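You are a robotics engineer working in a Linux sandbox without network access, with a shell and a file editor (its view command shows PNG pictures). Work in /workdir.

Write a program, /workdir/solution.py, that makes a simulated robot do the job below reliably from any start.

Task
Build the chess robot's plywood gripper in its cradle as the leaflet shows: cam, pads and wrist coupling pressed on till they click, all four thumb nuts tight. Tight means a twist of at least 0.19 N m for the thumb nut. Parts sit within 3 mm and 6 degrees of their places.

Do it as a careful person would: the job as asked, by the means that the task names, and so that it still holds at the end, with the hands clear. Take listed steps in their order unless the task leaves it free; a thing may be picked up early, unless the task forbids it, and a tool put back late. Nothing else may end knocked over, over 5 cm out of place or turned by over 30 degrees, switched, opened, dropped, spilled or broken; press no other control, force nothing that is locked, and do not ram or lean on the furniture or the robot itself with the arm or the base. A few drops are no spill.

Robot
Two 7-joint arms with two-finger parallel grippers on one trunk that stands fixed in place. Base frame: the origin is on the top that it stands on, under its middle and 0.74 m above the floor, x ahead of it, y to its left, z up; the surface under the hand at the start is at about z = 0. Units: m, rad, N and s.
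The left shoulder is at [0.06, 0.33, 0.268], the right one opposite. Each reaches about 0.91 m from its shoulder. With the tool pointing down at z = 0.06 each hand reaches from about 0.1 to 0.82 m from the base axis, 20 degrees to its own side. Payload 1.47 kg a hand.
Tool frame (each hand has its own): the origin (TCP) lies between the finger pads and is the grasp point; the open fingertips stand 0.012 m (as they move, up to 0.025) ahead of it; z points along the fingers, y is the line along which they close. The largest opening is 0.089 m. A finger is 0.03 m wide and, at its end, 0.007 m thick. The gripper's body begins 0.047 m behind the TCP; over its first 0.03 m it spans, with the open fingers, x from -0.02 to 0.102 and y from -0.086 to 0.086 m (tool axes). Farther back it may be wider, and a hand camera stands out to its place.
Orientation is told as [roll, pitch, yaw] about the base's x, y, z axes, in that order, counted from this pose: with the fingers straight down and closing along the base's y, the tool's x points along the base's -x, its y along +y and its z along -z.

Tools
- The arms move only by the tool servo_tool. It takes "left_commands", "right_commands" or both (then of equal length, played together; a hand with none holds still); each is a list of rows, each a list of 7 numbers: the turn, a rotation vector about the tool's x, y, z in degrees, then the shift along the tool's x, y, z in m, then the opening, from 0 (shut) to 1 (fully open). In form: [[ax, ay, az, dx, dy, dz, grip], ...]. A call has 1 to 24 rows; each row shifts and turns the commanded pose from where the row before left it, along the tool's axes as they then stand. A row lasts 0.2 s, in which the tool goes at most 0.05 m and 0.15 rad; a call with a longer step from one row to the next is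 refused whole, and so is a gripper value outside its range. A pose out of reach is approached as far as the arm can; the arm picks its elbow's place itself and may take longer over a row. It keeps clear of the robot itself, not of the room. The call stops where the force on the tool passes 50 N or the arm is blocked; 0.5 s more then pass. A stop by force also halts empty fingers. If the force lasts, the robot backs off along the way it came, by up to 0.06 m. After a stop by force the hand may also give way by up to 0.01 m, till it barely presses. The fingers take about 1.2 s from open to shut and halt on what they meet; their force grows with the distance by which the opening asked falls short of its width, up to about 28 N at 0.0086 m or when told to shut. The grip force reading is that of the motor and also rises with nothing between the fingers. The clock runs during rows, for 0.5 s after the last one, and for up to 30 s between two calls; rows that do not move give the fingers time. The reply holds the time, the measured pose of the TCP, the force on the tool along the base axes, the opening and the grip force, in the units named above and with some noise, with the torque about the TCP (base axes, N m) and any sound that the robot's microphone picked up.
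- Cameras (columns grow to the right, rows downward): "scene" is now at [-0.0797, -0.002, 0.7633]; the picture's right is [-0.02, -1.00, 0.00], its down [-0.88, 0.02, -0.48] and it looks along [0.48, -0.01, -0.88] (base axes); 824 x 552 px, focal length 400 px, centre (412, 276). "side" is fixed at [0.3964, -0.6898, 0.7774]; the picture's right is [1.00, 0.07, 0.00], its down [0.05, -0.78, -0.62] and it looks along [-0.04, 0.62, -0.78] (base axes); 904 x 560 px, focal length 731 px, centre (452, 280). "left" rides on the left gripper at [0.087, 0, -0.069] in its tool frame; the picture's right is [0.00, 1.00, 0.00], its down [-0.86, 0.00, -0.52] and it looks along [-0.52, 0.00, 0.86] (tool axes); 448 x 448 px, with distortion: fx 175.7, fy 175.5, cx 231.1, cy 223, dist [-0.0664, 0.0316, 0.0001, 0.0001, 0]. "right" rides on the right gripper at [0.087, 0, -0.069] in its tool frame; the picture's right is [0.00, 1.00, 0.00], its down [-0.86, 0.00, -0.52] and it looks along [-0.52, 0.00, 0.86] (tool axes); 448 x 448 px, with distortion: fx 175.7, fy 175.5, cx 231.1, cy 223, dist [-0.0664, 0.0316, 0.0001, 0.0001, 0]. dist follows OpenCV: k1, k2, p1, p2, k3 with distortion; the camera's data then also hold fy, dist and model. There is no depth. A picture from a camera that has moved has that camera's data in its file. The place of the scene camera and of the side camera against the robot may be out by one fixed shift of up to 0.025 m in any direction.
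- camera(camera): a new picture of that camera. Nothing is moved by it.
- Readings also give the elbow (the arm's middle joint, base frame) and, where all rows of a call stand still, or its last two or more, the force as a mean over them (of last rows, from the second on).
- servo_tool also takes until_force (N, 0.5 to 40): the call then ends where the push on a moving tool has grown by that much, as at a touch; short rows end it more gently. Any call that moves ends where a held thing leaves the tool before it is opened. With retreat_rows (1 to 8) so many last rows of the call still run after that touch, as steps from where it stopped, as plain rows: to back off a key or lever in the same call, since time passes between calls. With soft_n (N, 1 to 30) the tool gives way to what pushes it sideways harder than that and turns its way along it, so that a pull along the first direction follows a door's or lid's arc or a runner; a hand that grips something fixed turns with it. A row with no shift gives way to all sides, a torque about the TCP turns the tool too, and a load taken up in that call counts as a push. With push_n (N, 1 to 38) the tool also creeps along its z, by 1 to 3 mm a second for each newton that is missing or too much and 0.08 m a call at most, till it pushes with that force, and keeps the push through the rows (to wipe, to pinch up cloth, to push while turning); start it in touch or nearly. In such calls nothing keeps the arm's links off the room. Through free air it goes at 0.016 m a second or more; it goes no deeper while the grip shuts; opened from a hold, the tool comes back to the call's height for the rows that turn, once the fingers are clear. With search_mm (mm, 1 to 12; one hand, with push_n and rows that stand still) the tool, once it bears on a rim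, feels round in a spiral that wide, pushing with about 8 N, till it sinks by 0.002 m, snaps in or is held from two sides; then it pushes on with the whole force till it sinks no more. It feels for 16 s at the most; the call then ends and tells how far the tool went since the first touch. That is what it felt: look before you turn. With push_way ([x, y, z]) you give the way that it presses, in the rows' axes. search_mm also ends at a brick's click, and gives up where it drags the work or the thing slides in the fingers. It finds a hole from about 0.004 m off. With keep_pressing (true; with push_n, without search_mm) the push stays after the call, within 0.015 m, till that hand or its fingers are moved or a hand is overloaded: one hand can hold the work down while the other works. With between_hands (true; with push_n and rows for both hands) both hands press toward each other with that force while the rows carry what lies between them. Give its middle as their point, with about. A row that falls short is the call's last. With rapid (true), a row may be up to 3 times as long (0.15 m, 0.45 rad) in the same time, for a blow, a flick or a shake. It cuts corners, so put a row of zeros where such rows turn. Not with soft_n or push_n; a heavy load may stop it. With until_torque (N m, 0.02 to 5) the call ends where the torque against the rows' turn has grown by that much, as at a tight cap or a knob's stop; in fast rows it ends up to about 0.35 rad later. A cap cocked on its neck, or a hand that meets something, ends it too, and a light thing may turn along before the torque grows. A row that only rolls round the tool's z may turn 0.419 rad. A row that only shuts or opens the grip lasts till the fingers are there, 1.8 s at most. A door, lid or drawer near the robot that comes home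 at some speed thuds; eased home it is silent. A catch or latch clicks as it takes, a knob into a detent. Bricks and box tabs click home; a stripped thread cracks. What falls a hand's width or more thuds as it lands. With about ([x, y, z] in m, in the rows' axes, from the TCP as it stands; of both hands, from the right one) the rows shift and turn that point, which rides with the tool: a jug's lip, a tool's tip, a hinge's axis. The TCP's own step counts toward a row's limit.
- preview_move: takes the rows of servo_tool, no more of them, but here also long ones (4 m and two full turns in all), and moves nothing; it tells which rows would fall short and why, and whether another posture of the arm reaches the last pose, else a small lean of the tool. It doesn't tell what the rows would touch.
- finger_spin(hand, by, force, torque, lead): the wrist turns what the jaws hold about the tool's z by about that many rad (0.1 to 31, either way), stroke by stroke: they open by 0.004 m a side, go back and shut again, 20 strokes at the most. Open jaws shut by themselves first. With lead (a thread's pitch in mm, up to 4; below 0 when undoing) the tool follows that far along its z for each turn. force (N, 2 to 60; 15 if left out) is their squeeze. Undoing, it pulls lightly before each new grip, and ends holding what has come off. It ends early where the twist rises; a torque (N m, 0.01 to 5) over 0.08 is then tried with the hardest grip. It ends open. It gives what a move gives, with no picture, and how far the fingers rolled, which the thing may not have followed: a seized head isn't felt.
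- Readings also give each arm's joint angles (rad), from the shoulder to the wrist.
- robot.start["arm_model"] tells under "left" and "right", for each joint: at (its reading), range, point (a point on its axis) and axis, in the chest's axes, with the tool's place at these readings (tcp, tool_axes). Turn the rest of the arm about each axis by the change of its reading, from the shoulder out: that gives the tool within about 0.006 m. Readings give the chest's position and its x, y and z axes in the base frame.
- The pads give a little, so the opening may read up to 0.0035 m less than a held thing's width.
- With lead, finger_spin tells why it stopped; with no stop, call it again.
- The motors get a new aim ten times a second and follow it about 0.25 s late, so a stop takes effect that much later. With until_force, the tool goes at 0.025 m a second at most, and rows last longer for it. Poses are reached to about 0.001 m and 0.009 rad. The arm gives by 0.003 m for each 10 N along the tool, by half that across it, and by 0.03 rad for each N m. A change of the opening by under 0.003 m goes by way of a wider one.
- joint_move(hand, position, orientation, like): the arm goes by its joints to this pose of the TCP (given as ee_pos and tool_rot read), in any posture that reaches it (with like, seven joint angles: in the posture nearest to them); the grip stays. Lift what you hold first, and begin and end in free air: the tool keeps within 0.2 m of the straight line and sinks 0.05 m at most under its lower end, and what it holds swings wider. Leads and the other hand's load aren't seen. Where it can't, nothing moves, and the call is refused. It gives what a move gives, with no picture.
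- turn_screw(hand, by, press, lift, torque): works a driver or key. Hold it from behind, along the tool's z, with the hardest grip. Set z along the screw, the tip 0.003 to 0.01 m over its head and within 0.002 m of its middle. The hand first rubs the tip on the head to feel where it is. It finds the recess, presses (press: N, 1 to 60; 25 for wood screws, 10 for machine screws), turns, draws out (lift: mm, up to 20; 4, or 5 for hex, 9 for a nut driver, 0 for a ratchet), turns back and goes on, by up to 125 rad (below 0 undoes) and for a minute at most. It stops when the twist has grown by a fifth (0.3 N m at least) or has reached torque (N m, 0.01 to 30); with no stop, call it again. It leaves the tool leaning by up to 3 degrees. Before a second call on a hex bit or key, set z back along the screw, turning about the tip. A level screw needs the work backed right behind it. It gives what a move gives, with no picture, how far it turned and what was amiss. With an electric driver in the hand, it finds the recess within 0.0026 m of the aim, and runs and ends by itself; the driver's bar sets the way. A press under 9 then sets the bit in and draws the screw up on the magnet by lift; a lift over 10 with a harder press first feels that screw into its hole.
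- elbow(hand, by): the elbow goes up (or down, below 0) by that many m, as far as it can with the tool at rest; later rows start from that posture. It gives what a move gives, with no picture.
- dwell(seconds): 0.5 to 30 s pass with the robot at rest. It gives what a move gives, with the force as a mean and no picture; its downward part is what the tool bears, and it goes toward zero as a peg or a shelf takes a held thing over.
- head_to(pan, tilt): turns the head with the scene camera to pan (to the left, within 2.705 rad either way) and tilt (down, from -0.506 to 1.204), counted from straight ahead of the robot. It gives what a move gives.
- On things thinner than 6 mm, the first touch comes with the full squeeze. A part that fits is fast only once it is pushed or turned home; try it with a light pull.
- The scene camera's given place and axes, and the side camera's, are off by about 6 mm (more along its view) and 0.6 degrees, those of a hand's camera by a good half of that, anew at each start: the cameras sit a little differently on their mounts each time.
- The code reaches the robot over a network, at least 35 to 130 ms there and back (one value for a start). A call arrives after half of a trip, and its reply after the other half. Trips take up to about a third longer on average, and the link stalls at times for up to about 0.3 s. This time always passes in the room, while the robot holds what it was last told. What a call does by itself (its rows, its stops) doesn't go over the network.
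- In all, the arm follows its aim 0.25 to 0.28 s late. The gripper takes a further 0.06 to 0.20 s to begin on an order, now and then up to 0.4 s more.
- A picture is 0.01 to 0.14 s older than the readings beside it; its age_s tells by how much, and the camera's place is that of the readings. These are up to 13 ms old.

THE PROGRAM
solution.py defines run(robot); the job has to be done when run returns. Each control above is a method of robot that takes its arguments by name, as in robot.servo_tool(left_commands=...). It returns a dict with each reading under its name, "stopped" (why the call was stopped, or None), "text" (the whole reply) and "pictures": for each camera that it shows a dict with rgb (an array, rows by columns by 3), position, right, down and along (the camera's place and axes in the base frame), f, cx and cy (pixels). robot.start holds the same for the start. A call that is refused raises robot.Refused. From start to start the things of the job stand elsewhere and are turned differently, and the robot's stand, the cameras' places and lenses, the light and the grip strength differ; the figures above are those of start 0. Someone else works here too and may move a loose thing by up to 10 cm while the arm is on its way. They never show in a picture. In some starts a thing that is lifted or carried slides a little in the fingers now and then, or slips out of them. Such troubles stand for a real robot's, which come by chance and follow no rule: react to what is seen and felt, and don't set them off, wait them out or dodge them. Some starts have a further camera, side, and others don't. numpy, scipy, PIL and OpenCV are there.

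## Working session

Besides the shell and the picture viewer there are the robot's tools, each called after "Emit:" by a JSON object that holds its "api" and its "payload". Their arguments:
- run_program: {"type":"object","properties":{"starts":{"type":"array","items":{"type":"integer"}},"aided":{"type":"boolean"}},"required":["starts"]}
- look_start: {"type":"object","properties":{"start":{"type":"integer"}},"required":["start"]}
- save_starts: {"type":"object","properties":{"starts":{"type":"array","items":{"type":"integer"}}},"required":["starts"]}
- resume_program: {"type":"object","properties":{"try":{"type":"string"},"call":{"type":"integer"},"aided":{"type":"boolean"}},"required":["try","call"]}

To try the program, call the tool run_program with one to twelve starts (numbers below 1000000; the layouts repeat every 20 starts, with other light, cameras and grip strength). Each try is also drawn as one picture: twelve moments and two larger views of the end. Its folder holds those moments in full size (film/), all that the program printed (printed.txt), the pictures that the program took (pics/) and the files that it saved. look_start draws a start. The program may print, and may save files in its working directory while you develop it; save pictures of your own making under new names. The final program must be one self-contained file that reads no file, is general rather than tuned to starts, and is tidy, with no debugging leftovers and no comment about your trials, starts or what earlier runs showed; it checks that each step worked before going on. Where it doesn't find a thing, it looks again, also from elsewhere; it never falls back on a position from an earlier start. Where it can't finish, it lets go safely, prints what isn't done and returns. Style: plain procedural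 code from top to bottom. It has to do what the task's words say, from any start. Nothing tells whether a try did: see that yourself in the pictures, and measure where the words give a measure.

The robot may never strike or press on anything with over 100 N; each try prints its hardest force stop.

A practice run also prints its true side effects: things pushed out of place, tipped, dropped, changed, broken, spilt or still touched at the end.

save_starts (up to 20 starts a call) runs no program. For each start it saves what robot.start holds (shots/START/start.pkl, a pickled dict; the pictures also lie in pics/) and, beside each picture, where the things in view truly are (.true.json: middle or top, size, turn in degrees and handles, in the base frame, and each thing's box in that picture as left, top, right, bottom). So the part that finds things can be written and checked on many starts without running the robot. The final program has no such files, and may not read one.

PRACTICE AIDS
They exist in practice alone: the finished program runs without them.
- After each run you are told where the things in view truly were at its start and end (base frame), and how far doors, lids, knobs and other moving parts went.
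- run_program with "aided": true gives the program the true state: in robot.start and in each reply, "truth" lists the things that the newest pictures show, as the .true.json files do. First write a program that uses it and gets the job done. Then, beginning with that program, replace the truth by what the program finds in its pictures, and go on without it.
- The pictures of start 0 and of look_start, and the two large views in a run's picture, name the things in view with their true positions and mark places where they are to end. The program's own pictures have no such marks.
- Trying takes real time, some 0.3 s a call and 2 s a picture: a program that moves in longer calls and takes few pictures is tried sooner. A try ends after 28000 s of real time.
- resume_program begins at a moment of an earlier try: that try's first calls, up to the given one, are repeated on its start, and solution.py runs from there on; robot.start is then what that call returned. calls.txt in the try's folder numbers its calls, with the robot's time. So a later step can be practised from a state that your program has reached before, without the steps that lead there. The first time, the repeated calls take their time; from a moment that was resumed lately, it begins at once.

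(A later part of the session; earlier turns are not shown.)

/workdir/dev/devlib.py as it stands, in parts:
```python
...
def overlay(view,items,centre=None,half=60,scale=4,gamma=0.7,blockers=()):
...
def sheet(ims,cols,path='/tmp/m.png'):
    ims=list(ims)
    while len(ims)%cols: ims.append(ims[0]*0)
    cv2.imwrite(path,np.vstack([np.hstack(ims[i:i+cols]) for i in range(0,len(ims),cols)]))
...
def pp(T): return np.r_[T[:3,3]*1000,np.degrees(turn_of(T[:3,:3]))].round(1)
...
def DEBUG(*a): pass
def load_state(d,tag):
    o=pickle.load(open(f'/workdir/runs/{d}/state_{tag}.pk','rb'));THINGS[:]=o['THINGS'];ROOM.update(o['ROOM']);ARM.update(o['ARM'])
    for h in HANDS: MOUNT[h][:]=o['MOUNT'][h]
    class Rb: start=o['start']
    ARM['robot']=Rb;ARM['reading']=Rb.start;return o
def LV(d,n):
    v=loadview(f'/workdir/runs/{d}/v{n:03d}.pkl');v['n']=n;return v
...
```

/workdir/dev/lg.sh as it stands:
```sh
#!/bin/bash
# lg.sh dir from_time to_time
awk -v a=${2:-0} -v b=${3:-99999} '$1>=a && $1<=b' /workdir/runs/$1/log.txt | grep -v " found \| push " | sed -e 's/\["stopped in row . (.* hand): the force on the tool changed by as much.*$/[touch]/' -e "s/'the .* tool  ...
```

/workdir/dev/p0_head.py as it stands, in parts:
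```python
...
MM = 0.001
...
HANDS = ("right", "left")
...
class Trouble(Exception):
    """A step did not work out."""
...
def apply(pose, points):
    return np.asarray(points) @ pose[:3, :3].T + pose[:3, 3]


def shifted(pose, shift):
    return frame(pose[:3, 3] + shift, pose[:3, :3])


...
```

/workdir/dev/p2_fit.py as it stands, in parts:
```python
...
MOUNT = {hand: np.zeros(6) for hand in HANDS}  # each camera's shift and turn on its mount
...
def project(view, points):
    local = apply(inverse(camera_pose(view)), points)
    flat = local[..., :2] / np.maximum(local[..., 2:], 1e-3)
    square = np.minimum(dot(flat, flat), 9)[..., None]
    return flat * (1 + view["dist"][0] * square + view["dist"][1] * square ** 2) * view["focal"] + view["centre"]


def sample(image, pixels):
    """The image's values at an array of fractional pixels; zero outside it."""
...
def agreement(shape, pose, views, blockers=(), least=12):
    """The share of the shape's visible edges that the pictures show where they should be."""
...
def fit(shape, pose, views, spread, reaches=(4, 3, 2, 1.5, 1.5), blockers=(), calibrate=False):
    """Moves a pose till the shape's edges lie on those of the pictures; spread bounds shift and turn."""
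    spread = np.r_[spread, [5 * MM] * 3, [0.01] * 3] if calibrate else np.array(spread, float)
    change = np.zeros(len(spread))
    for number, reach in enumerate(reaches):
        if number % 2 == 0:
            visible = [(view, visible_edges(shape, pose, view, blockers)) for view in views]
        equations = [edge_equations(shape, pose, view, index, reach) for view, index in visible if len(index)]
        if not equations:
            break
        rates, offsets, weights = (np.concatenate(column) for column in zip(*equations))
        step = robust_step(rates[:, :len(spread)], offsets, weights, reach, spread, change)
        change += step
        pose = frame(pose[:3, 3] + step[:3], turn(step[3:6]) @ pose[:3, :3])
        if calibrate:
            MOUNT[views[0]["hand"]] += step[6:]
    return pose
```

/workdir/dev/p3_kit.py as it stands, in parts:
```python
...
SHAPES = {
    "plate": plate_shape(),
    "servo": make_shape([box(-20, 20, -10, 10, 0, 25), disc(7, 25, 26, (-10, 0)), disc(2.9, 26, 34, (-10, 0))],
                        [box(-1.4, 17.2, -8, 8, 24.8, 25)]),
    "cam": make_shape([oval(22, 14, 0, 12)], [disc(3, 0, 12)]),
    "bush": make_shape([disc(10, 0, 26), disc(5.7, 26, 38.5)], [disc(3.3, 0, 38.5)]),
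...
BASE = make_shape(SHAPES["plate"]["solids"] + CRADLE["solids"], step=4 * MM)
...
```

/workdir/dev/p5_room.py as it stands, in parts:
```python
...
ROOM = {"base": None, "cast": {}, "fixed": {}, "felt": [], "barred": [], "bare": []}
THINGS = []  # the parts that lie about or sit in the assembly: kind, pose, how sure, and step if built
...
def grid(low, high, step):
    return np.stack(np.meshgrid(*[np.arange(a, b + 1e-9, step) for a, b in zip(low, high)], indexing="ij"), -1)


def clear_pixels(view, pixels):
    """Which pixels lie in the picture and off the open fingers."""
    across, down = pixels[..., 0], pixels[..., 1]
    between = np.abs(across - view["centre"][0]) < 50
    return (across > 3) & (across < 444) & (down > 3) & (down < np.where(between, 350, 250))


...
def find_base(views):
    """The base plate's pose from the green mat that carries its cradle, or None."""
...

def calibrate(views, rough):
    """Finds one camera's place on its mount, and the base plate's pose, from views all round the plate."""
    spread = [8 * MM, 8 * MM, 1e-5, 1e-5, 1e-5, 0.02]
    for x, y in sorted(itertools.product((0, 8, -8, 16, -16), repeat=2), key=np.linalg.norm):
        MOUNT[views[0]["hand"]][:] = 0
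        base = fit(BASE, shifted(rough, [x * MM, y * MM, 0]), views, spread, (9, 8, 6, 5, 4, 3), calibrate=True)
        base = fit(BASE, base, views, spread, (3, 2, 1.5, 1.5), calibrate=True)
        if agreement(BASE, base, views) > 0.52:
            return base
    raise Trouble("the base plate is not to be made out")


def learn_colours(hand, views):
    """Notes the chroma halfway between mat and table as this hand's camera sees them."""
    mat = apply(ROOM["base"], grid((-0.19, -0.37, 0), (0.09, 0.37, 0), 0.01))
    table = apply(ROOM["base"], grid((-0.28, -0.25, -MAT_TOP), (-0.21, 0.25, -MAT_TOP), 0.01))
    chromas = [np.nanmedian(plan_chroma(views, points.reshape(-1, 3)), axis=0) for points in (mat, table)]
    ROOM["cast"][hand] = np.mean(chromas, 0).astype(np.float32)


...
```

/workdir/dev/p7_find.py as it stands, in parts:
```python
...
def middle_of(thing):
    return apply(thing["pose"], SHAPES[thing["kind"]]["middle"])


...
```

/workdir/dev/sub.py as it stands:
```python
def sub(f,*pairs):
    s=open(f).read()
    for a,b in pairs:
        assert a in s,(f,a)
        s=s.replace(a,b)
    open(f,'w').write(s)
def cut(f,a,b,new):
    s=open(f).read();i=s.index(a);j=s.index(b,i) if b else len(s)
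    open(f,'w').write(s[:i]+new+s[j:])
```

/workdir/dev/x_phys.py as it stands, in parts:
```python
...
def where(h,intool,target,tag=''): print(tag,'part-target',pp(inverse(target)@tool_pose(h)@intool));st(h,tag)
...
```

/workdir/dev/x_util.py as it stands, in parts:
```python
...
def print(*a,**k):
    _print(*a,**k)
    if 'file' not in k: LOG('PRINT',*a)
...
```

View /tmp/m.png

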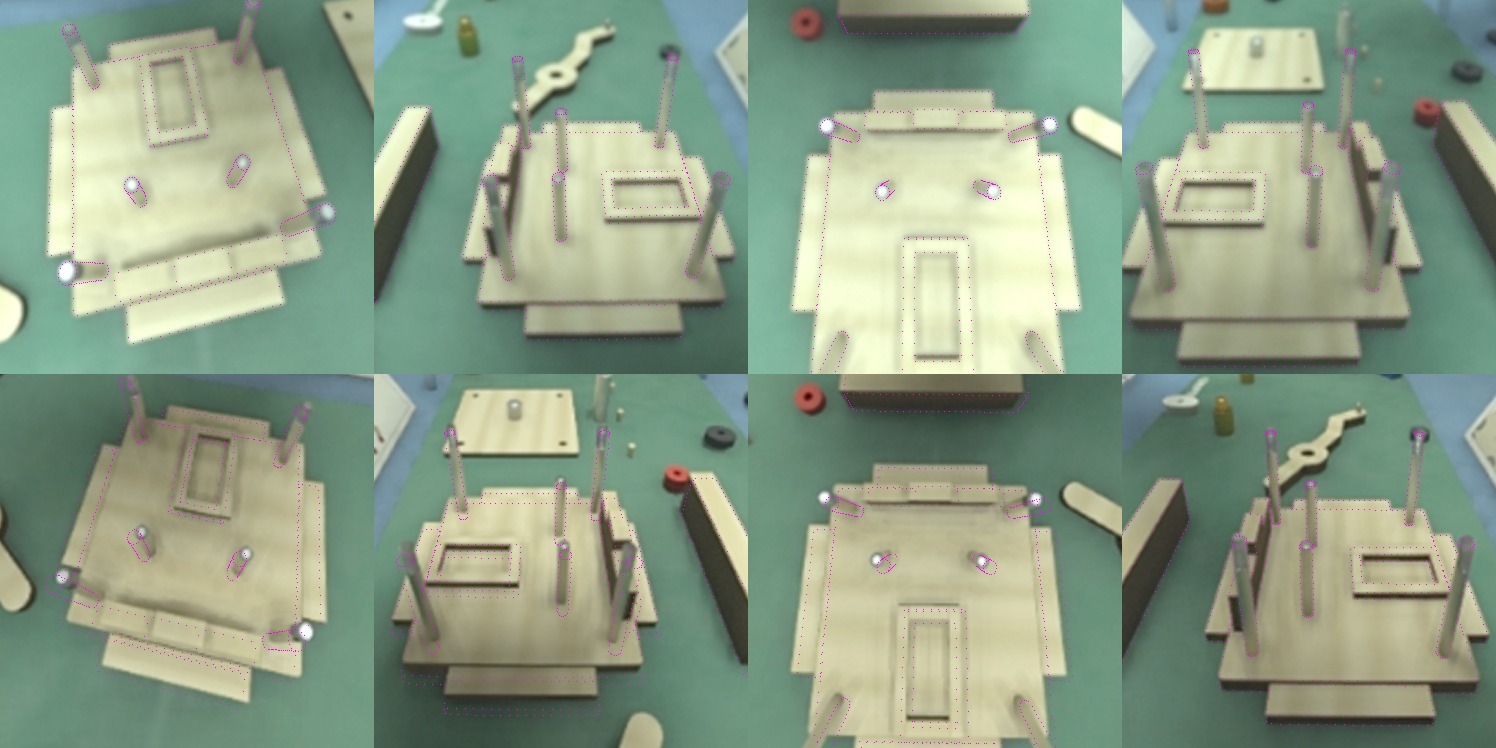

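```bash
cd /workdir/dev; export OMP_NUM_THREADS=1; cat sub.py; python3 - <<'E'
from sub import *
cut('p5_room.py','def calibrate(views, rough):','def learn_colours','''def calibrate(views, rough):
    """Finds one camera's place on its mount, and the base plate's pose, from views all round the plate."""
    mount, fits = MOUNT[views[0]["hand"]], []
    spread = [8 * MM, 8 * MM, 1e-5, 1e-5, 1e-5, 0.02]
    for x, y, along in sorted(itertools.product(*[(0, 8, -8, 16, -16)] * 2, (0, 6, -6)), key=np.linalg.norm):
        mount[:] = [0, 0, along * MM, 0, 0, 0]
        base = fit(BASE, shifted(rough, [x * MM, y * MM, 0]), views, spread, (9, 8, 6, 5, 4, 3), calibrate=True)
        base = fit(BASE, base, views, spread, (3, 2, 1.5, 1.5), calibrate=True)
        fits.append((min(agreement(BASE, base, [view], least=200) for view in views[:4]), base, mount.copy()))
        worst_view, base, best_mount = max(fits, key=lambda entry: entry[0])
        DEBUG(round(fits[-1][0], 2), end=" ")
        if len(fits) >= 3 and worst_view > 0.6 - 0.005 * len(fits):
            mount[:] = best_mount
            return base
    raise Trouble("the base plate is not to be made out")


''')
E
cat > t64.py <<'E'
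from devlib import *
import devlib,time
devlib.DEBUG=print
for d in sys.argv[1:]:
    d=os.path.basename(d)
    if not os.path.exists(f'/workdir/runs/{d}/state_001.pk'): continue
    o=load_state(d,'001');V=[LV(d,n) for n in range(1,o['n']+1)];base=ROOM['base']
    for h in HANDS: MOUNT[h][:]=0
    base=find_base(V[:2]);print(d[-2:],end=' ')
    if base is None: print('none');continue
    for h in HANDS:
        vs=[v for v in V if v['hand']==h][-17:];c=vs[:4]+[vs[4],vs[9]];t=time.time()
        base=calibrate(c,base);print(h,pp(base)[[0,1,5]],(MOUNT[h][:3]*1e3).round(0),round(time.time()-t),'s |',end=' ')
    print(flush=True)
E
(python3 t64.py ../runs/032_* > /tmp/a.txt & python3 t64.py ../runs/029_* > /tmp/b.txt; wait); cat /tmp/a.txt /tmp/b.txt
```

```text
def sub(f,*pairs):
    s=open(f).read()
    for a,b in pairs:
        assert a in s,(f,a)
        s=s.replace(a,b)
    open(f,'w').write(s)
def cut(f,a,b,new):
    s=open(f).read();i=s.index(a);j=s.index(b,i) if b else len(s)
    open(f,'w').write(s[:i]+new+s[j:])
50 0.7 0.7 0.7 right [421.4 -23.8   0.1] [ 1. -0.  2.] 2 s | 0.6 0.34 0.6 left [421.7 -23.3   0. ] [-5. -3. -4.] 1 s | 
51 0.74 0.74 0.74 right [421.3 -24.5   0. ] [ 0.  0. -1.] 1 s | 0.74 0.74 0.74 left [421.7 -24.9   0. ] [-2.  1. -1.] 1 s | 
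52 0.69 0.69 0.69 right [420.7 -24.1   0. ] [ 0.  1. -1.] 1 s | 0.58 0.58 0.58 0.58 0.58 left [420.5 -24.4   0.1] [ 4.  3. -6.] 2 s | 
53 0.61 0.61 0.61 right [421.3 -24.1   0.1] [ 4. -3. -1.] 2 s | 0.28 0.27 0.68 left [421.6 -24.3   0.1] [  0.  -0. -15.] 2 s | 
54 0.69 0.69 0.68 right [370.7  25.4  -0. ] [ 2.  2. -4.] 2 s | 0.62 0.62 0.62 left [370.5  25.   -0. ] [ 1. -2.  1.] 2 s | 
55 0.69 0.69 0.69 right [421.2  76.1   0.1] [ 1.  1. -8.] 1 s | 0.69 0.69 0.23 left [420.9  76.6   0. ] [4. 4. 2.] 1 s | 
57 0.68 0.68 0.68 right [420.6 -24.5   0.1] [-1.  3. -7.] 1 s | 0.68 0.68 0.68 left [421.  -25.1  -0.1] [-5.  5. -7.] 2 s | 
58 0.74 0.74 0.74 right [420.8  75.5  -0. ] [ 2. -0. -5.] 2 s | 0.69 0.69 0.69 left [421.  75.   0.] [-1. -1. -0.] 2 s | 
59 0.63 0.63 0.63 right [421.1 -24.3   0.1] [-2.  1. -3.] 2 s | 0.57 0.57 0.57 0.13 0.57 0.57 left [421.7 -24.3  -0.3] [4. 1. 7.] 3 s | 
63 0.71 0.71 0.71 right [421.6 -23.5  -0. ] [-4.  4. -1.] 2 s | 0.63 0.63 0.63 left [421.6 -22.8  -0. ] [-3.  0. -3.] 1 s | 
64 0.69 0.69 0.69 right [421.5 -24.3   0.1] [-1.  2.  3.] 1 s | 0.73 0.73 0.73 left [421.8 -24.4  -0. ] [-0.  1. -3.] 1 s | 
40 0.67 0.67 0.67 right [421.2 -23.7   0.1] [ 1. -3. -2.] 1 s | 0.63 0.63 0.63 left [422.  -23.7  -0.1] [1. 2. 3.] 1 s | 
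41 0.14 0.74 0.16 right [420.8 -23.6   0.2] [ 3.  5. -1.] 1 s | 0.72 0.72 0.72 left [420.5 -23.   -0. ] [-1.  0.  0.] 1 s | 
42 0.64 0.64 0.65 right [421.1 -24.6   0.1] [2. 1. 1.] 1 s | 0.73 0.73 0.73 left [421.7 -25.   -0.1] [-0.  3. -5.] 2 s | 
43 0.74 0.74 0.74 right [421.5 -24.4   0. ] [-3. -1.  1.] 2 s | 0.66 0.66 0.66 left [422.  -23.9  -0. ] [ 1.  1. -5.] 1 s | 
44 0.65 0.65 0.65 right [421.6 -24.3  -0. ] [-0.  0. -4.] 2 s | 0.67 0.31 0.67 left [422.2 -24.2   0. ] [-0. -2. -4.] 2 s | 
45 0.69 0.69 0.69 right [421.4 -24.   -0. ] [-3.  3. -4.] 2 s | 0.67 0.67 0.67 left [422.  -23.9   0. ] [-0. -0. -6.] 2 s | 
46 0.7 0.7 0.7 right [420.1 -73.4   0.1] [ 0.  2. -3.] 2 s | 0.62 0.62 0.62 left [419.3 -73.4   0. ] [1. 4. 2.] 2 s | 
47 0.71 0.71 0.71 right [421.5 -23.6   0. ] [0. 4. 1.] 2 s | 0.64 0.64 0.64 left [421.8 -23.   -0. ] [-3.  2. -6.] 2 s | 
48 0.64 0.64 0.64 right [420.5 -24.1   0.1] [ 0. -0. -5.] 2 s | 0.61 0.61 0.61 left [420. -24.  -0.] [ 2.  1. -2.] 2 s | 
49 0.66 0.66 0.66 right [421.6 -24.2   0.1] [ 1.  1. -2.] 1 s | 0.7 0.7 0.7 left [422.4 -23.9   0. ] [-2.  1.  5.] 1 s | 
```

```bash
cd /workdir/dev; python3 - <<'E'
from sub import *
sub('p5_room.py',('itertools.product(*[(0, 8, -8, 16, -16)] * 2, (0, 6, -6))','itertools.product((0, 8, -8, 16, -16), repeat=3)'),
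('        DEBUG(round(fits[-1][0], 2), end=" ")\n',''),('worst_view > 0.6 - 0.005 * len(fits)','worst_view > 0.55 - 0.0015 * len(fits)'))
sub('p2_fit.py',('[5 * MM] * 3, [0.01] * 3]','[5 * MM, 5 * MM, 8 * MM], [0.01] * 3]'))
E
for s in 51 55 57 64 59; do echo == $s; grep -B5 -A3 "met something\|missed the\|does not reach\|slipped" ../runs/032_start$s/log.txt | grep -v "found\|truth \[" | sed -e 's/  */ /g' | cut -c1-260; done; ./lg.sh 032_start53 2600 2800 230 | grep -v "refit plate\|checked"
```

```text
== 51
1184.9 143 ==== step 16 nut round 31 calls 737
1184.9 144 fit nut left part [ 337.6 -298.6 14. 0. -0. 0.2] tool [ 337.6 -298.6 41.8 -0.3 180. 0. ] seat tool [466.7 20.1 111.8 46.6 173.9 0. ] 0.016
1198.2 144 refit nut [ 0.7 -0.7 0. 0. -0. 0.1] 0.45 0.69 127
1201.9 144 met [ 0.3 0.5 -5.9 0.1 -0.4 0.1] [-0.2 -0.3 0.4] ["stopped in row 12 (left hand): the force on the tool changed by as much as was asked; the commanded pose now lies on the row's line, as far along as the tool got"]
1201.9 144 PRINT Trying again, as the fingers met something on their way down.
1201.9 144 ==== step 16 nut round 32 calls 744
1229.4 146 look round nut [ 0.3383 -0.2993 0.0205] [128, 129, 130, 131, 132]
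--
1628.6 157 ==== step 19 nut round 40 calls 987
1628.6 158 fit nut right part [ 337.9 -298.9 14. 0. -0. -0.3] tool [ 337.9 -298.9 41.8 0.4 180. 0. ] seat tool [376.7 -69.9 111.8 46.6 173.9 0. ] 0.016
1637.3 158 refit nut [-0.1 0.6 -0. -0. 0. -0.1] 0.67 0.81 145
1640.7 158 met [-0.2 -0.5 -6.3 0. 0. 0.1] [ 0. -2.8 0. ] ["stopped in row 12 (right hand): the force on the tool changed by as much as was asked; the commanded pose now lies on the row's line, as far along as the tool got"]
1640.7 158 PRINT Trying again, as the fingers met something on their way down.
1640.7 158 ==== step 19 nut round 41 calls 993
1670.6 159 look round nut [ 0.3378 -0.2982 0.0205] [146, 147, 148, 149, 150]
== 55
 180.8 44 ==== step 1 servo round 1 calls 148
 180.8 77 resettle left finger left part [276.1 46.2 14. -0. 0. -76.3] z [0. 0. 1.] to [-0. -0. 1.] tool [267.5 81.6 44.4 94.3 120. -27. ] in tool [ -14.7 0. 45.2 0. -148. 0. ] place [382.2 258.1 44.5 173. 0. -49.6] drop 0.0 0.007
 217.7 77 refit left finger [-0. -0.2 0. 0. 0. -0.6] 0.08 0.09 37
 221.0 77 met [-5.6 -0.7 -9.4 -0.2 0. -0.2] [0.2 0.5 1.4] ["stopped in row 11 (left hand): the force on the tool changed by as much as was asked; the commanded pose now lies on the row's line, as far along as the tool got"]
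 221.0 77 PRINT Trying again, as the fingers met something on their way down.
 221.0 77 ==== step 1 servo round 2 calls 154
 253.4 78 look round left finger [0.2716 0.0709 0.0252] [38, 39, 40, 41, 42]
== 57
 384.5 69 ==== step 5 left finger round 7 calls 260
 384.5 69 fit left finger left part [166.2 102.8 0. -0. 0. 116. ] tool [ 166.2 102.8 26.5 135.8 -118.1 0. ] seat tool [ 401.1 -1.1 75.4 -28.3 -177.8 0. ] 0.016
 392.7 69 refit left finger [-1.5 0.2 0. -0. -0. -0.4] 0.2 0.19 55
 397.5 69 closed 0.0205 0.034 [ 0.4 -0.9 0.8 -0.2 -0. 0. ]
 398.9 69 PRINT Trying again, as the fingers missed the left finger.
 398.9 69 ==== step 5 left finger round 8 calls 269
 441.3 71 look round left finger [0.1761 0.0781 0.02 ] [56, 57, 58, 59, 60]
== 64
1805.2 187 ==== step 0 plate round 44 calls 1086
1810.7 187 refit plate [-0.4 0.1 -0. -0. -0. 0.2] 0.55 0.61 155
1810.7 187 refit pad [-0.6 -0.1 -0. -0. -0. 0. ] 0.59 0.83 155
1810.7 188 refit pad [-0.3 2.7 0. 0. -0. 0. ] 0.25 0.74 155
1810.7 188 pads [array([-0.5, -1.9]), array([0.4, 0.9])] [('grip pad', [302.0, -1.0, 68.0], -117.0, 0), ('grip pad', [303.0, -46.0, 68.0], 106.0, 0)]
1810.7 188 PRINT Trying again, as the right arm does not reach.
1810.7 188 ==== step 0 plate round 45 calls 1091
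1814.8 188 refit plate [-0.1 0. -0. -0. -0. 0.3] 0.59 0.62 156
1814.8 188 refit pad [-0.4 -0.4 -0. 0. -0. -0. ] 0.59 0.81 156
== 59
 318.6 52 ==== step 4 bush round 4 calls 212
 318.6 54 fit bush left part [317.9 367.8 -0. -0. 0. -0.3] tool [ 317.9 367.8 41. -0.5 -180. 0. ] seat tool [ 401.7 -48.2 64. 23.3 -178.5 0. ] 0.016
 339.3 54 refit bush [-0.6 0.1 -0. -0. -0. 0. ] 0.51 0.56 46
 344.2 54 closed 0.0185 0.02 [ 0.6 0.2 -0.9 -0.3 -0.1 0.1]
 347.1 54 ! ['stopped (left hand): the held thing left the tool']
 347.1 54 PRINT Trying again, as the bush has slipped out.
 347.1 54 ==== step 4 bush round 5 calls 229
 367.2 56 look round bush [0.3173 0.3666 0.03 ] [47, 48, 49]
2614.4 388 look round spacer [0.2388 0.2735 0.0204] [282, 283, 284, 285, 286]
2614.4 396 ==== step 14 spacer round 63 calls 1722
2614.4 398 resettle spacer right part [237.1 248.9 17.5 -9.4 -120.4 -125.8] z [0.0106 0.999 0.0433] to [-0.0032 0.9991 0.0433] tool [237.5 286.9 40. 127.9 126.6 0.1] in tool [-38. 0 22.5 -64.7 75. -62. ] place [292. -208.4 43.4 12
2634.6 398 closed 0.0 0.014 [-1.3 0.9 -1.2 0 0 0 ]
2635.9 398 PRINT Trying again, as the fingers missed the spacer.
2635.9 398 ==== step 14 spacer round 64 calls 1730
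2669.1 399 look round spacer [0.2374 0.2734 0.02 ] [288, 289, 290, 291, 292]
2669.1 404 ==== step 14 spacer round 65 calls 1752
2669.1 405 resettle spacer right part [236.7 252.2 17. -0.7 123.3 128.9] z [0.0144 0.9989 0.0444] to [-0.0032 0.999 0.0444] tool [237.1 276.2 39.9 128.2 126.3 0.1] in tool [-24. 0 22.9 -72.2 70.5 -69.1] place [292.1 -222.4 43.8 12
2685.5 405 closed 0.0 0.014 [0.2 0.5 -0.7 -0.1 0.2 0 ]
2686.8 405 PRINT Trying again, as the fingers missed the spacer.
2686.8 405 ==== step 14 spacer round 66 calls 1760
2719.5 405 look round spacer [0.2371 0.2767 0.02 ] [294, 295, 296, 297, 298]
2719.5 414 Traceback (most recent call last):
2719.5 414 END 242
```

```bash
cd /workdir/dev; grep "found.*finger" ../runs/032_start55/log.txt ../runs/032_start57/log.txt | sed -e 's/  */ /g' | cut -c1-150; grep "found spacer" ../runs/032_start53/log.txt | sed -e 's/  */ /g'| cut -c1-150; cat > t65.py <<'E'
from devlib import *
ims=[]
for d,tag,n,c in [('032_start51','031',127,(.338,-.299,.02)),('032_start51','031',129,(.338,-.299,.02)),('032_start51','031',131,(.338,-.299,.02)),('032_start55','001',37,(.272,.07,.02)),('032_start57','007',55,(.176,.08,.01)),('032_start53','063',284,(.237,.274,.02)),('032_start53','063',285,(.237,.274,.02)),('032_start53','063',282,(.237,.274,.02))]:
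    load_state(d,tag);v=LV(d,n)
    it=[(SHAPES[t['kind']],t['pose']) for t in THINGS if np.linalg.norm(middle_of(t)-c)<0.03]
    ims.append(overlay(v,it,centre=c,half=75,scale=2.4))
sheet(ims,4)
E
python3 t65.py
```

```text
../runs/032_start55/log.txt: 180.8 26 found right finger [440. 331.6 14.1 0. 0. -20.7] tilt 0 0.87
../runs/032_start55/log.txt: 180.8 27 found left finger [276.1 46.2 14. -0. 0. -76.3] tilt 0 0.84
../runs/032_start55/log.txt: 253.4 79 found left finger [268.3 111.6 14. -0. 0. -75.5] tilt 0 0.84
../runs/032_start55/log.txt: 467.0 91 found left finger [395.7 269.8 14.1 0. 0. -10. ] tilt 0 0.85
../runs/032_start57/log.txt: 170.2 32 found right finger [ 274.4 357.6 12.5 -4.6 -24.9 -161. ] tilt 18 0.8
../runs/032_start57/log.txt: 170.2 34 found left finger [166.2 102.8 0. -0. 0. 116. ] tilt 0 0.84
../runs/032_start57/log.txt: 441.3 72 found left finger [157.8 165.7 0.1 -0. 0. 105.9] tilt 0 0.88
../runs/032_start57/log.txt: 531.2 78 found right finger [ 274.6 357.5 13.1 -4.4 -25.8 -160.9] tilt 18 0.81
../runs/032_start57/log.txt: 588.6 82 found right finger [350.7 268.3 14.1 -0. 0. 146.3] tilt 0 0.87
 172.2 78 found spacer [ 212.6 -169.5 -0. -0. 0. 0.4] tilt 0 0.66
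 172.2 79 found spacer [ 548.2 -299.8 -0. -0. 0. -0.1] tilt 0 0.62
 172.2 79 found spacer [ 355.3 -205. 14. -0. 0. 0.3] tilt 0 0.67
 172.2 80 found spacer [ 206.9 -333.4 -0. -0. 0. 0.5] tilt 0 0.64
 632.2 141 found spacer [ 214.1 -171.9 -0. -0. 0. 0.1] tilt 0 0.48
 632.2 141 found spacer [ 207.1 -330.9 0. -0. 0. 0.4] tilt 0 0.37
 928.1 174 found spacer [244.5 258.5 20.8 90. 1.9 1.9] tilt 90 0.41
1639.1 270 found spacer [242.8 248.6 21.1 -89. 14.1 8.8] tilt 90 0.32
2045.1 302 found spacer [ 206.9 -333.4 -0. -0. 0. 0.4] tilt 0 0.66
2244.6 349 found spacer [ 208. -333.1 0. -0. 0. 0.1] tilt 0 0.38
2456.8 369 found spacer [ 238.8 249. 19.5 -28.7 -108.5 -112.6] tilt 88 0.51
2485.2 374 found spacer [ 211.8 -171. 0. -0. 0. -0.1] tilt 0 0.39
2614.4 395 found spacer [ 237.1 248.9 17.5 -9.4 -120.4 -125.8] tilt 88 0.34
2669.1 403 found spacer [236.7 252.2 17. -0.7 123.3 128.9] tilt 87 0.38
2719.5 413 found spacer [237.2 308.4 18.2 69.5 68. -68.7] tilt 90 0.32
```

View /tmp/m.png

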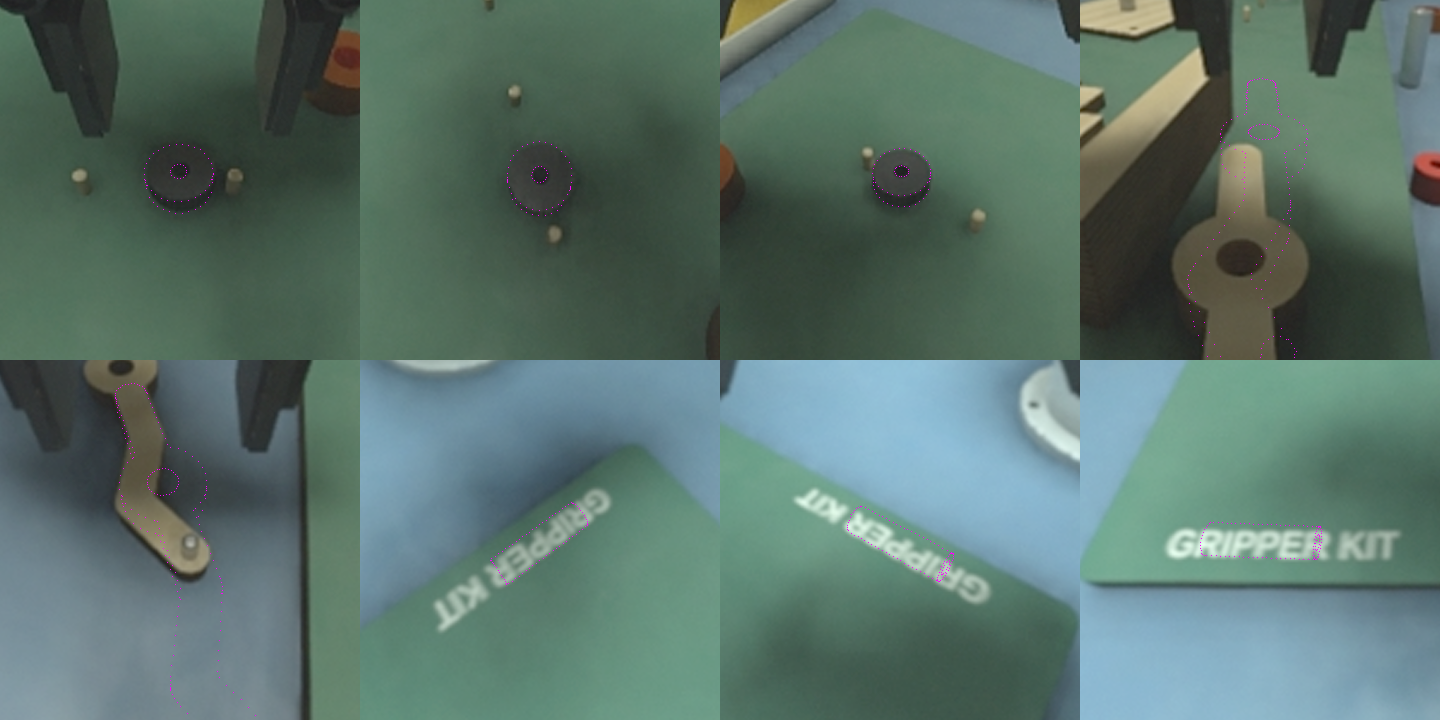

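```bash
cd /workdir/dev; cat > t66.py <<'E'
import re,glob,sys,collections
S=collections.defaultdict(list)
for d in sorted(glob.glob('/workdir/runs/032_*')+glob.glob('/workdir/runs/029_*')):
    if d.endswith('53'): continue
    L=open(d+'/log.txt').readlines()
    for a,b in zip(L,L[1:]):
        if ' refit ' in a and ' closed ' in b:
            S[a.split(' refit ')[1].split(' [')[0]].append(float(a.split()[-2]))
        if ' refit ' in a and 'not where' in b: print(d[-2:],' '.join(a.split()))
for k,v in S.items(): print(k,len(v),sorted(v)[:8])
E
python3 t66.py; cat > t67.py <<'E'
from devlib import *
ims=[]
for d in ['032_start51','032_start54','032_start58']:
    o=load_state(d,'001');V=[LV(d,n) for n in range(3,o['n']+1)];base=ROOM['base']
    pts=apply(base,grid((-0.2,-0.38,0),(0.1,0.38,0),0.0005)[:,:,0])
    layers=[]
    for v in V:
        px=project(v,pts);near=np.linalg.norm(pts-v['told'][:3,3],axis=-1)<0.3
        layers.append(np.where((clear_pixels(v,px)&near)[...,None],sample(v['rgb'],px),np.nan).astype(np.float16))
    L=np.sort(np.array(layers),axis=0);mid=np.sum(~np.isnan(L),axis=0,keepdims=True)//2
    im=np.nan_to_num(np.take_along_axis(L,np.minimum(mid,len(L)-1),axis=0)[0].astype(np.float32))
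    ims.append(np.ascontiguousarray((255*(im/255)**0.7).astype(np.uint8)[::-1,::-1,::-1][130:]))
sheet(ims,1)
E
python3 t67.py
```

```text
40 221.2 51 refit servo [-0.6 0. -0. -0. -0. -0. ] 0.05 0.06 37
47 467.7 96 refit bush [-0.5 -2.1 0. 0. -0. -0. ] 0.05 0.07 61
51 266.5 81 refit servo [ 0. -0.3 0. 0. -0. 1.3] 0.07 0.07 43
52 433.6 87 refit cam [-0.1 0.9 -0. -0. -0. -0.1] 0.07 0.1 58
58 419.4 78 refit left finger [-1.1 -2.3 -0. 0. -0. 0.2] 0.05 0.09 55
64 481.2 58 refit right finger [-0.3 -0.1 -0. 0. -0. -0.1] 0.04 0.04 63
servo 26 [0.52, 0.53, 0.53, 0.54, 0.55, 0.57, 0.57, 0.59]
cam 26 [0.72, 0.76, 0.76, 0.77, 0.78, 0.78, 0.78, 0.79]
bush 43 [0.56, 0.61, 0.62, 0.64, 0.65, 0.66, 0.68, 0.69]
left finger 22 [0.19, 0.78, 0.79, 0.79, 0.81, 0.81, 0.82, 0.84]
right finger 21 [0.71, 0.81, 0.81, 0.83, 0.84, 0.86, 0.86, 0.87]
collar 39 [0.36, 0.46, 0.47, 0.49, 0.5, 0.52, 0.55, 0.55]
pad 44 [0.48, 0.64, 0.65, 0.66, 0.7, 0.75, 0.76, 0.76]
spacer 69 [0.45, 0.53, 0.54, 0.58, 0.6, 0.64, 0.64, 0.65]
cover 15 [0.65, 0.65, 0.67, 0.69, 0.71, 0.73, 0.73, 0.73]
nut 75 [0.38, 0.42, 0.43, 0.45, 0.45, 0.49, 0.51, 0.54]
coupling 14 [0.69, 0.73, 0.83, 0.84, 0.86, 0.87, 0.88, 0.88]
```

View /tmp/m.png

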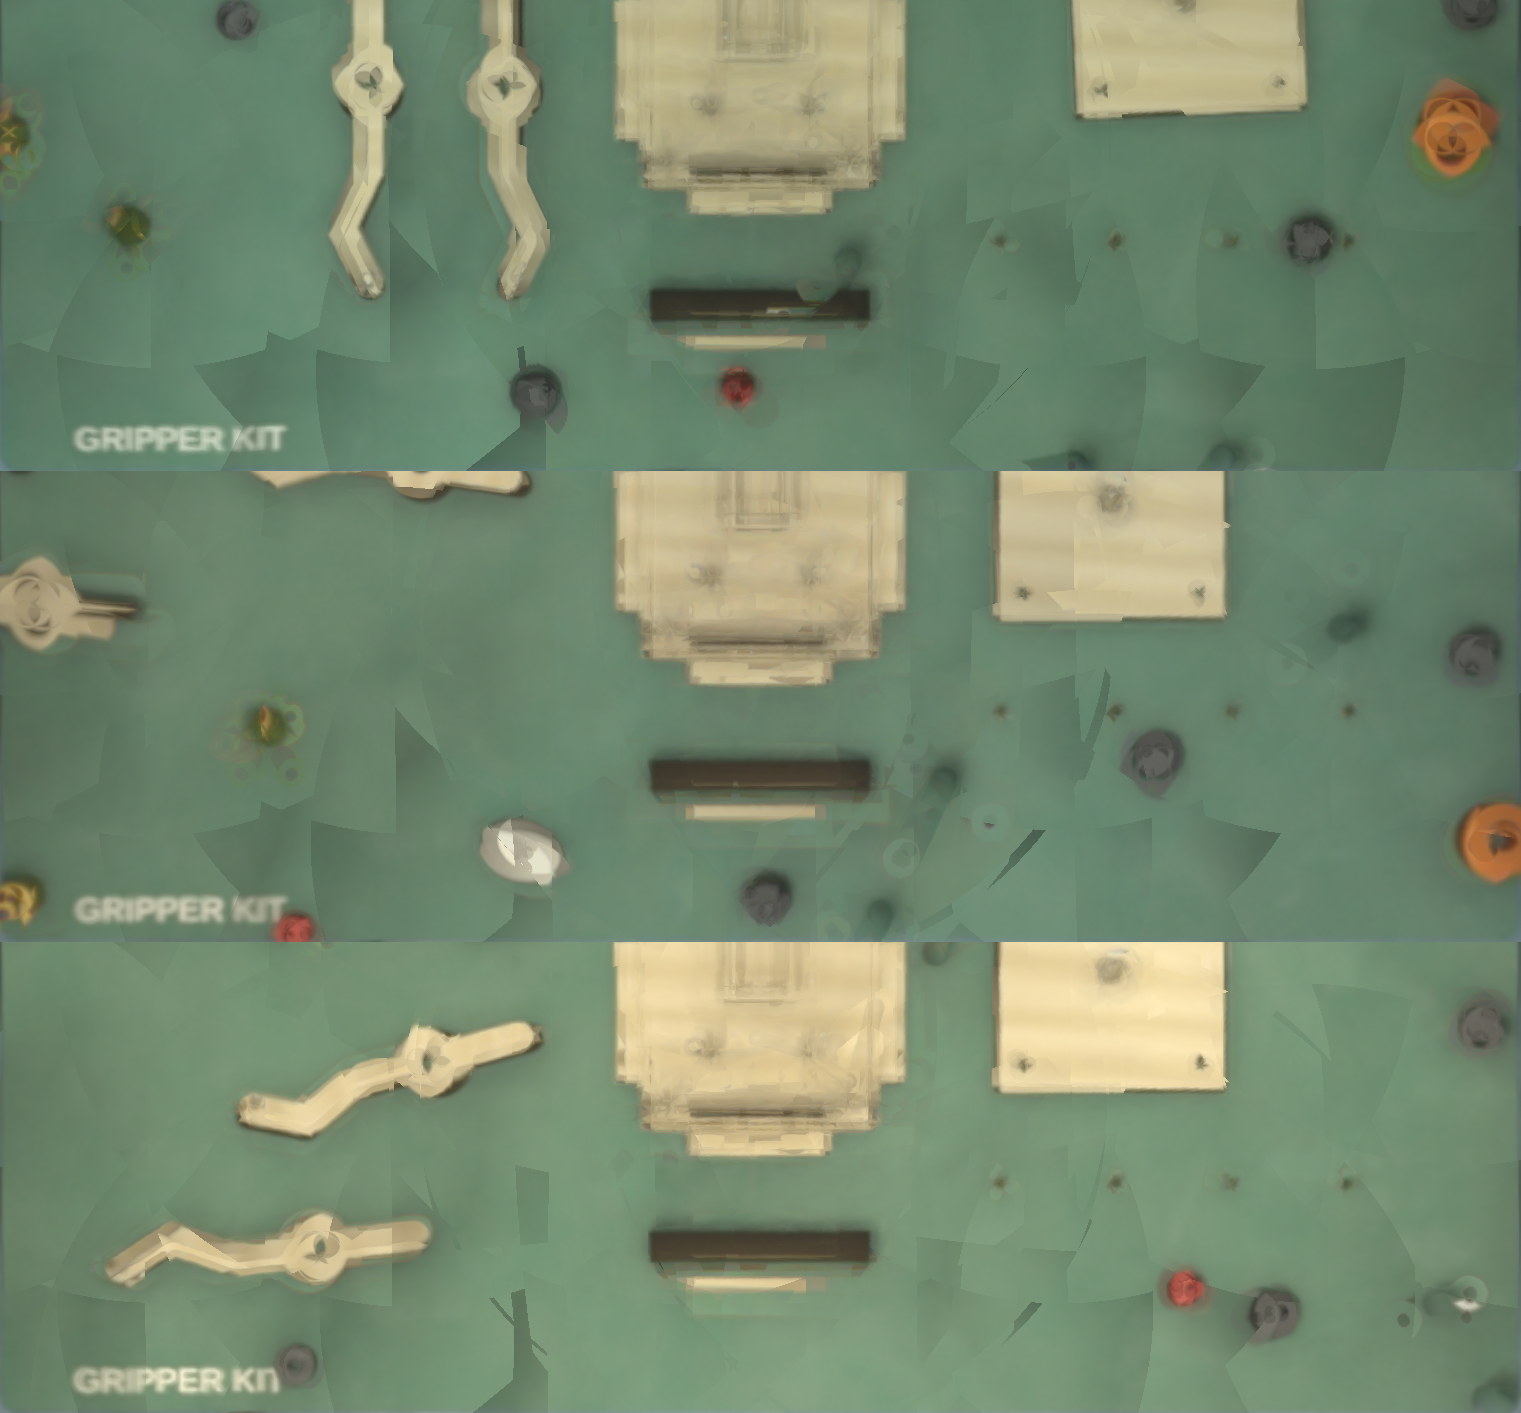

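```bash
cd /workdir/dev; for f in ../runs/0{27,28,29,32}_*/log.txt; do grep -B3 -A0 "left the tool" $f | grep -v " found " | sed -e 's/  */ /g' -e "s#^#$(echo $f | cut -c9-19) #" | cut -c1-200; done; grep -h "refit" ../runs/032_*/log.txt | wc -l
```

```text
027_start27  709.1 136 refit left finger [0. 0.1 0. 0. 0. 0.3] 0.73 0.82 98
027_start27  709.1 136 in tool [-0.2 -1.3 1.4 -0. 0. 0.2]
027_start27  710.5 136 PRINT Trying again, as the left finger has slipped out.
027_start27  711.5 136 ! ['stopped in row 1 (left hand): the held thing left the tool']
027_start27 --
027_start27 1207.8 164 closed 0.017 0.018000000000000002 [ 0.2 -0.7 0.3 -0.1 0.1 0. ]
027_start27 1207.8 164 refit pad [ 0.2 -1.5 0. 0. -0. 0. ] 0.19 0.37 148
027_start27 1207.8 164 in tool [ 0.7 -1. 0.3 -0.1 -0.1 0. ]
027_start27 1215.8 164 ! ['heard: thud', 'stopped (left hand): the held thing left the tool']
027_start27 1215.8 164 PRINT Trying again, as the left arm was stopped on its way: stopped (left hand): the held thing left the tool; the commanded pose is now the measured one.
027_start27 --
027_start27 1637.7 193 pressed [ 1. 0.4 -11.4 -0.2 -0. -0.1]
027_start27 1639.0 193 PRINT Trying again, as the pad does not go on.
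027_start27 1642.9 193 ! ['heard: thud']
027_start27 1643.6 193 ! ['stopped in row 2 (left hand): the held thing left the tool']
027_start28  444.6 102 closed 0.0195 0.02 [ 1. -0.2 -0.4 0. -0.1 0. ]
027_start28  444.6 102 refit bush [ 0.3 0.1 0. -0. -0. 0.2] 0.45 0.48 64
027_start28  444.6 102 in tool [-0.6 0.6 -0.3 -0.1 -0. 0.2]
027_start28  453.5 102 ! ['heard: thud', 'stopped (left hand): the held thing left the tool']
027_start28  453.5 102 PRINT Trying again, as the left arm was stopped on its way: stopped (left hand): the held thing left the tool; the commanded pose is now the measured one.
027_start28 --
027_start28 1170.9 220 refit spacer [ 1.3 -1.2 0. 0. 0. -0.2] 0.26 0.41 139
027_start28 1170.9 220 in tool [ 1.6 -1.1 0. -0.1 0. 0. ]
027_start28 1172.2 220 PRINT Trying again, as the spacer has slipped out.
027_start28 1173.1 220 ! ['stopped in row 1 (right hand): the held thing left the tool']
029_start40 3279.6 123 fit nut right part [ 503. -297.5 14. 0. 0. -0.2] tool [ 503. -297.5 41.8 -23.8 -178.4 -0. ] seat tool [376.9 -68.6 111.8 -89.9 155.9 0. ] 0.016
029_start40 3291.3 123 refit nut [ 1.3 -0.2 0. -0. 0. 0. ] 0.32 0.68 124
029_start40 3295.4 123 closed 0.0254 0.026000000000000002 [ 1. -0.1 -1.3 -0.1 0.2 -0.1]
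029_start40 3303.6 123 ! ['heard: thud', 'stopped (right hand): the held thing left the tool']
029_start43  454.2 67 fit left finger right part [171.1 87.1 0. 0. -0. -82.1] tool [171.1 87.1 26.5 118.2 135.7 0. ] seat tool [ 402. 0.1 75.4 -0.1 -180. 0. ] 0.016
029_start43  462.2 67 refit left finger [ 0.7 -0.3 0. -0. 0. -0.1] 0.68 0.92 61
029_start43  466.5 67 closed 0.0342 0.034 [ 0. 0.2 -0.5 -0.2 0.1 -0.3]
029_start43  468.5 67 ! ['stopped in row 3 (right hand): the held thing left the tool']
029_start49 2955.3 189 closed 0.0333 0.036000000000000004 [ 0.7 -2.3 1.2 0.1 0. 0. ]
029_start49 2956.2 189 PRINT Trying again, as the coupling has slipped out.
029_start49 2956.2 189 ==== step 20 coupling round 48 calls 1592
029_start49 2957.2 189 ! ['stopped in row 2 (left hand): the held thing left the tool']
029_start49 --
029_start49 3024.7 193 ==== step 20 coupling round 51 calls 1644
029_start49 3024.7 196 resettle coupling right part [ 151.1 -136.2 16.7 -45.2 -89.9 78.9] z [-0.907 -0.421 0.0006] to [-0.2241 0.1294 0.9659] tool [ 136.2 -138.7 31.5 -37.8 171.2 -22.6] in tool [-14.5
029_start49 3039.1 196 closed 0.0354 0.036000000000000004 [-0.8 1.2 0.8 0.1 -0.1 -0.3]
029_start49 3043.3 196 ! ['heard: thud', 'stopped (right hand): the held thing left the tool']
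032_start53 1190.2 183 fit collar left part [499.9 152.2 14. -0. 0. 0.2] tool [ 499.9 152.2 41. 0.3 -180. 0. ] seat tool [ 401.4 2.5 88.5 -89.8 -156. 0. ] 0.016
032_start53 1198.4 183 refit collar [ 0.1 1. -0. -0. -0. 0. ] 0.29 0.39 130
032_start53 1203.2 183 closed 0.0195 0.02 [ 0.6 -0.3 1.1 -0.4 0. -0.1]
032_start53 1210.2 183 ! ['heard: thud', 'stopped (left hand): the held thing left the tool']
032_start59  318.6 54 fit bush left part [317.9 367.8 -0. -0. 0. -0.3] tool [ 317.9 367.8 41. -0.5 -180. 0. ] seat tool [ 401.7 -48.2 64. 23.3 -178.5 0. ] 0.016
032_start59  339.3 54 refit bush [-0.6 0.1 -0. -0. -0. 0. ] 0.51 0.56 46
032_start59  344.2 54 closed 0.0185 0.02 [ 0.6 0.2 -0.9 -0.3 -0.1 0.1]
032_start59  347.1 54 ! ['stopped (left hand): the held thing left the tool']
1521
```

```bash
cd /workdir/dev; for a in "027_start27 1200 1300" "027_start28 435 520" "029_start40 3295 3400" "029_start49 3039 3120" "032_start53 1203 1300"; do set -- $a; echo == $1; awk -v a=$2 -v b=$3 '$1>=a && $1<=b' ../runs/$1/log.txt | grep "look round\|found\|thud\|closed" | sed -e 's/  */ /g' | cut -c1-130 | head -7; awk -v a=$2 '$2>=a && $2<=a+16' ../runs/$1/calls.txt | tr '\n' ';'; echo; done
```

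```text
== 027_start27
1207.8 164 closed 0.017 0.018000000000000002 [ 0.2 -0.7 0.3 -0.1 0.1 0. ]
1215.8 164 ! ['heard: thud', 'stopped (left hand): the held thing left the tool']
1235.8 166 look round pad left [0.3101 0.0235 0.03 ] [149, 150, 151, 152]
1235.8 167 found pad [293.3 98.1 14. -0. -0. 0.1] tilt 0 0.89
1253.2 167 closed 0.0169 0.018000000000000002 [ 0.8 -0.8 -1.3 -0. 0. 0.1]
741 1201.0 s joint_move;742 1202.6 s servo_tool;743 1203.0 s camera;744 1206.4 s servo_tool;745 1207.8 s servo_tool;746 1208.1 s camera;747 1209.1 s servo_tool;748 1210.5 s servo_tool;749 1213.4 s joint_move;750 1215.8 s joint_move;
== 027_start28
 444.6 102 closed 0.0195 0.02 [ 1. -0.2 -0.4 0. -0.1 0. ]
 453.5 102 ! ['heard: thud', 'stopped (left hand): the held thing left the tool']
 477.8 104 look round bush left [0.4111 0.0184 0.03 ] [65, 66, 67, 68, 69]
 477.8 105 found bush [430.2 62.1 12.5 -0. -0. 0. ] tilt 0 0.66
 495.3 106 closed 0.0196 0.02 [-0.5 -0.1 -0.3 0.2 0.1 -0.2]
282 438.6 s joint_move;283 439.9 s servo_tool;284 440.3 s camera;285 443.3 s servo_tool;286 444.6 s servo_tool;287 445.0 s camera;288 446.0 s servo_tool;289 447.1 s servo_tool;
== 029_start40
3295.4 123 closed 0.0254 0.026000000000000002 [ 1. -0.1 -1.3 -0.1 0.2 -0.1]
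3303.6 123 ! ['heard: thud', 'stopped (right hand): the held thing left the tool']
1765 3295.4 s servo_tool;1766 3296.1 s servo_tool;1767 3297.3 s servo_tool;1768 3303.6 s joint_move;
== 029_start49
3039.1 196 closed 0.0354 0.036000000000000004 [-0.8 1.2 0.8 0.1 -0.1 -0.3]
3043.3 196 ! ['heard: thud', 'stopped (right hand): the held thing left the tool']
3057.2 198 look round coupling [ 0.2874 -0.1509 0.03 ] [150, 151]
3057.2 198 found coupling [ 149.3 -135.1 15.1 63.8 -64.6 30.7] tilt 89 0.56
3085.8 199 look round coupling [ 0.1454 -0.1432 0.02 ] [152, 153, 154, 155, 156]
3085.8 201 found coupling [ 151.1 -135. 16.2 90.4 -14.4 -32.4] tilt 90 0.65
3117.4 207 closed 0.0334 0.036000000000000004 [-2.2 0.2 -0.7 0.2 0.1 -0.2]
1651 3039.1 s servo_tool;1652 3040.0 s servo_tool;1653 3041.2 s servo_tool;1654 3043.3 s joint_move;1655 3046.3 s servo_tool;1656 3051.6 s joint_move;1657 3052.5 s servo_tool;1658 3052.9 s camera;1659 3053.9 s servo_tool;
== 032_start53
1203.2 183 closed 0.0195 0.02 [ 0.6 -0.3 1.1 -0.4 0. -0.1]
1210.2 183 ! ['heard: thud', 'stopped (left hand): the held thing left the tool']
1237.3 184 look round collar [0.4335 0.0407 0.03 ] [131, 132, 133, 134, 135]
1237.3 187 found collar [451.3 67.7 19. -3.7 0.2 -82.9] tilt 3 0.59
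1267.2 201 closed 0.019 0.02 [ 0.5 0.5 0. -0. -0.2 -0. ]
908 1203.2 s servo_tool;909 1204.0 s servo_tool;910 1205.2 s servo_tool;911 1210.2 s joint_move;912 1212.8 s servo_tool;913 1217.6 s joint_move;914 1218.8 s servo_tool;
```

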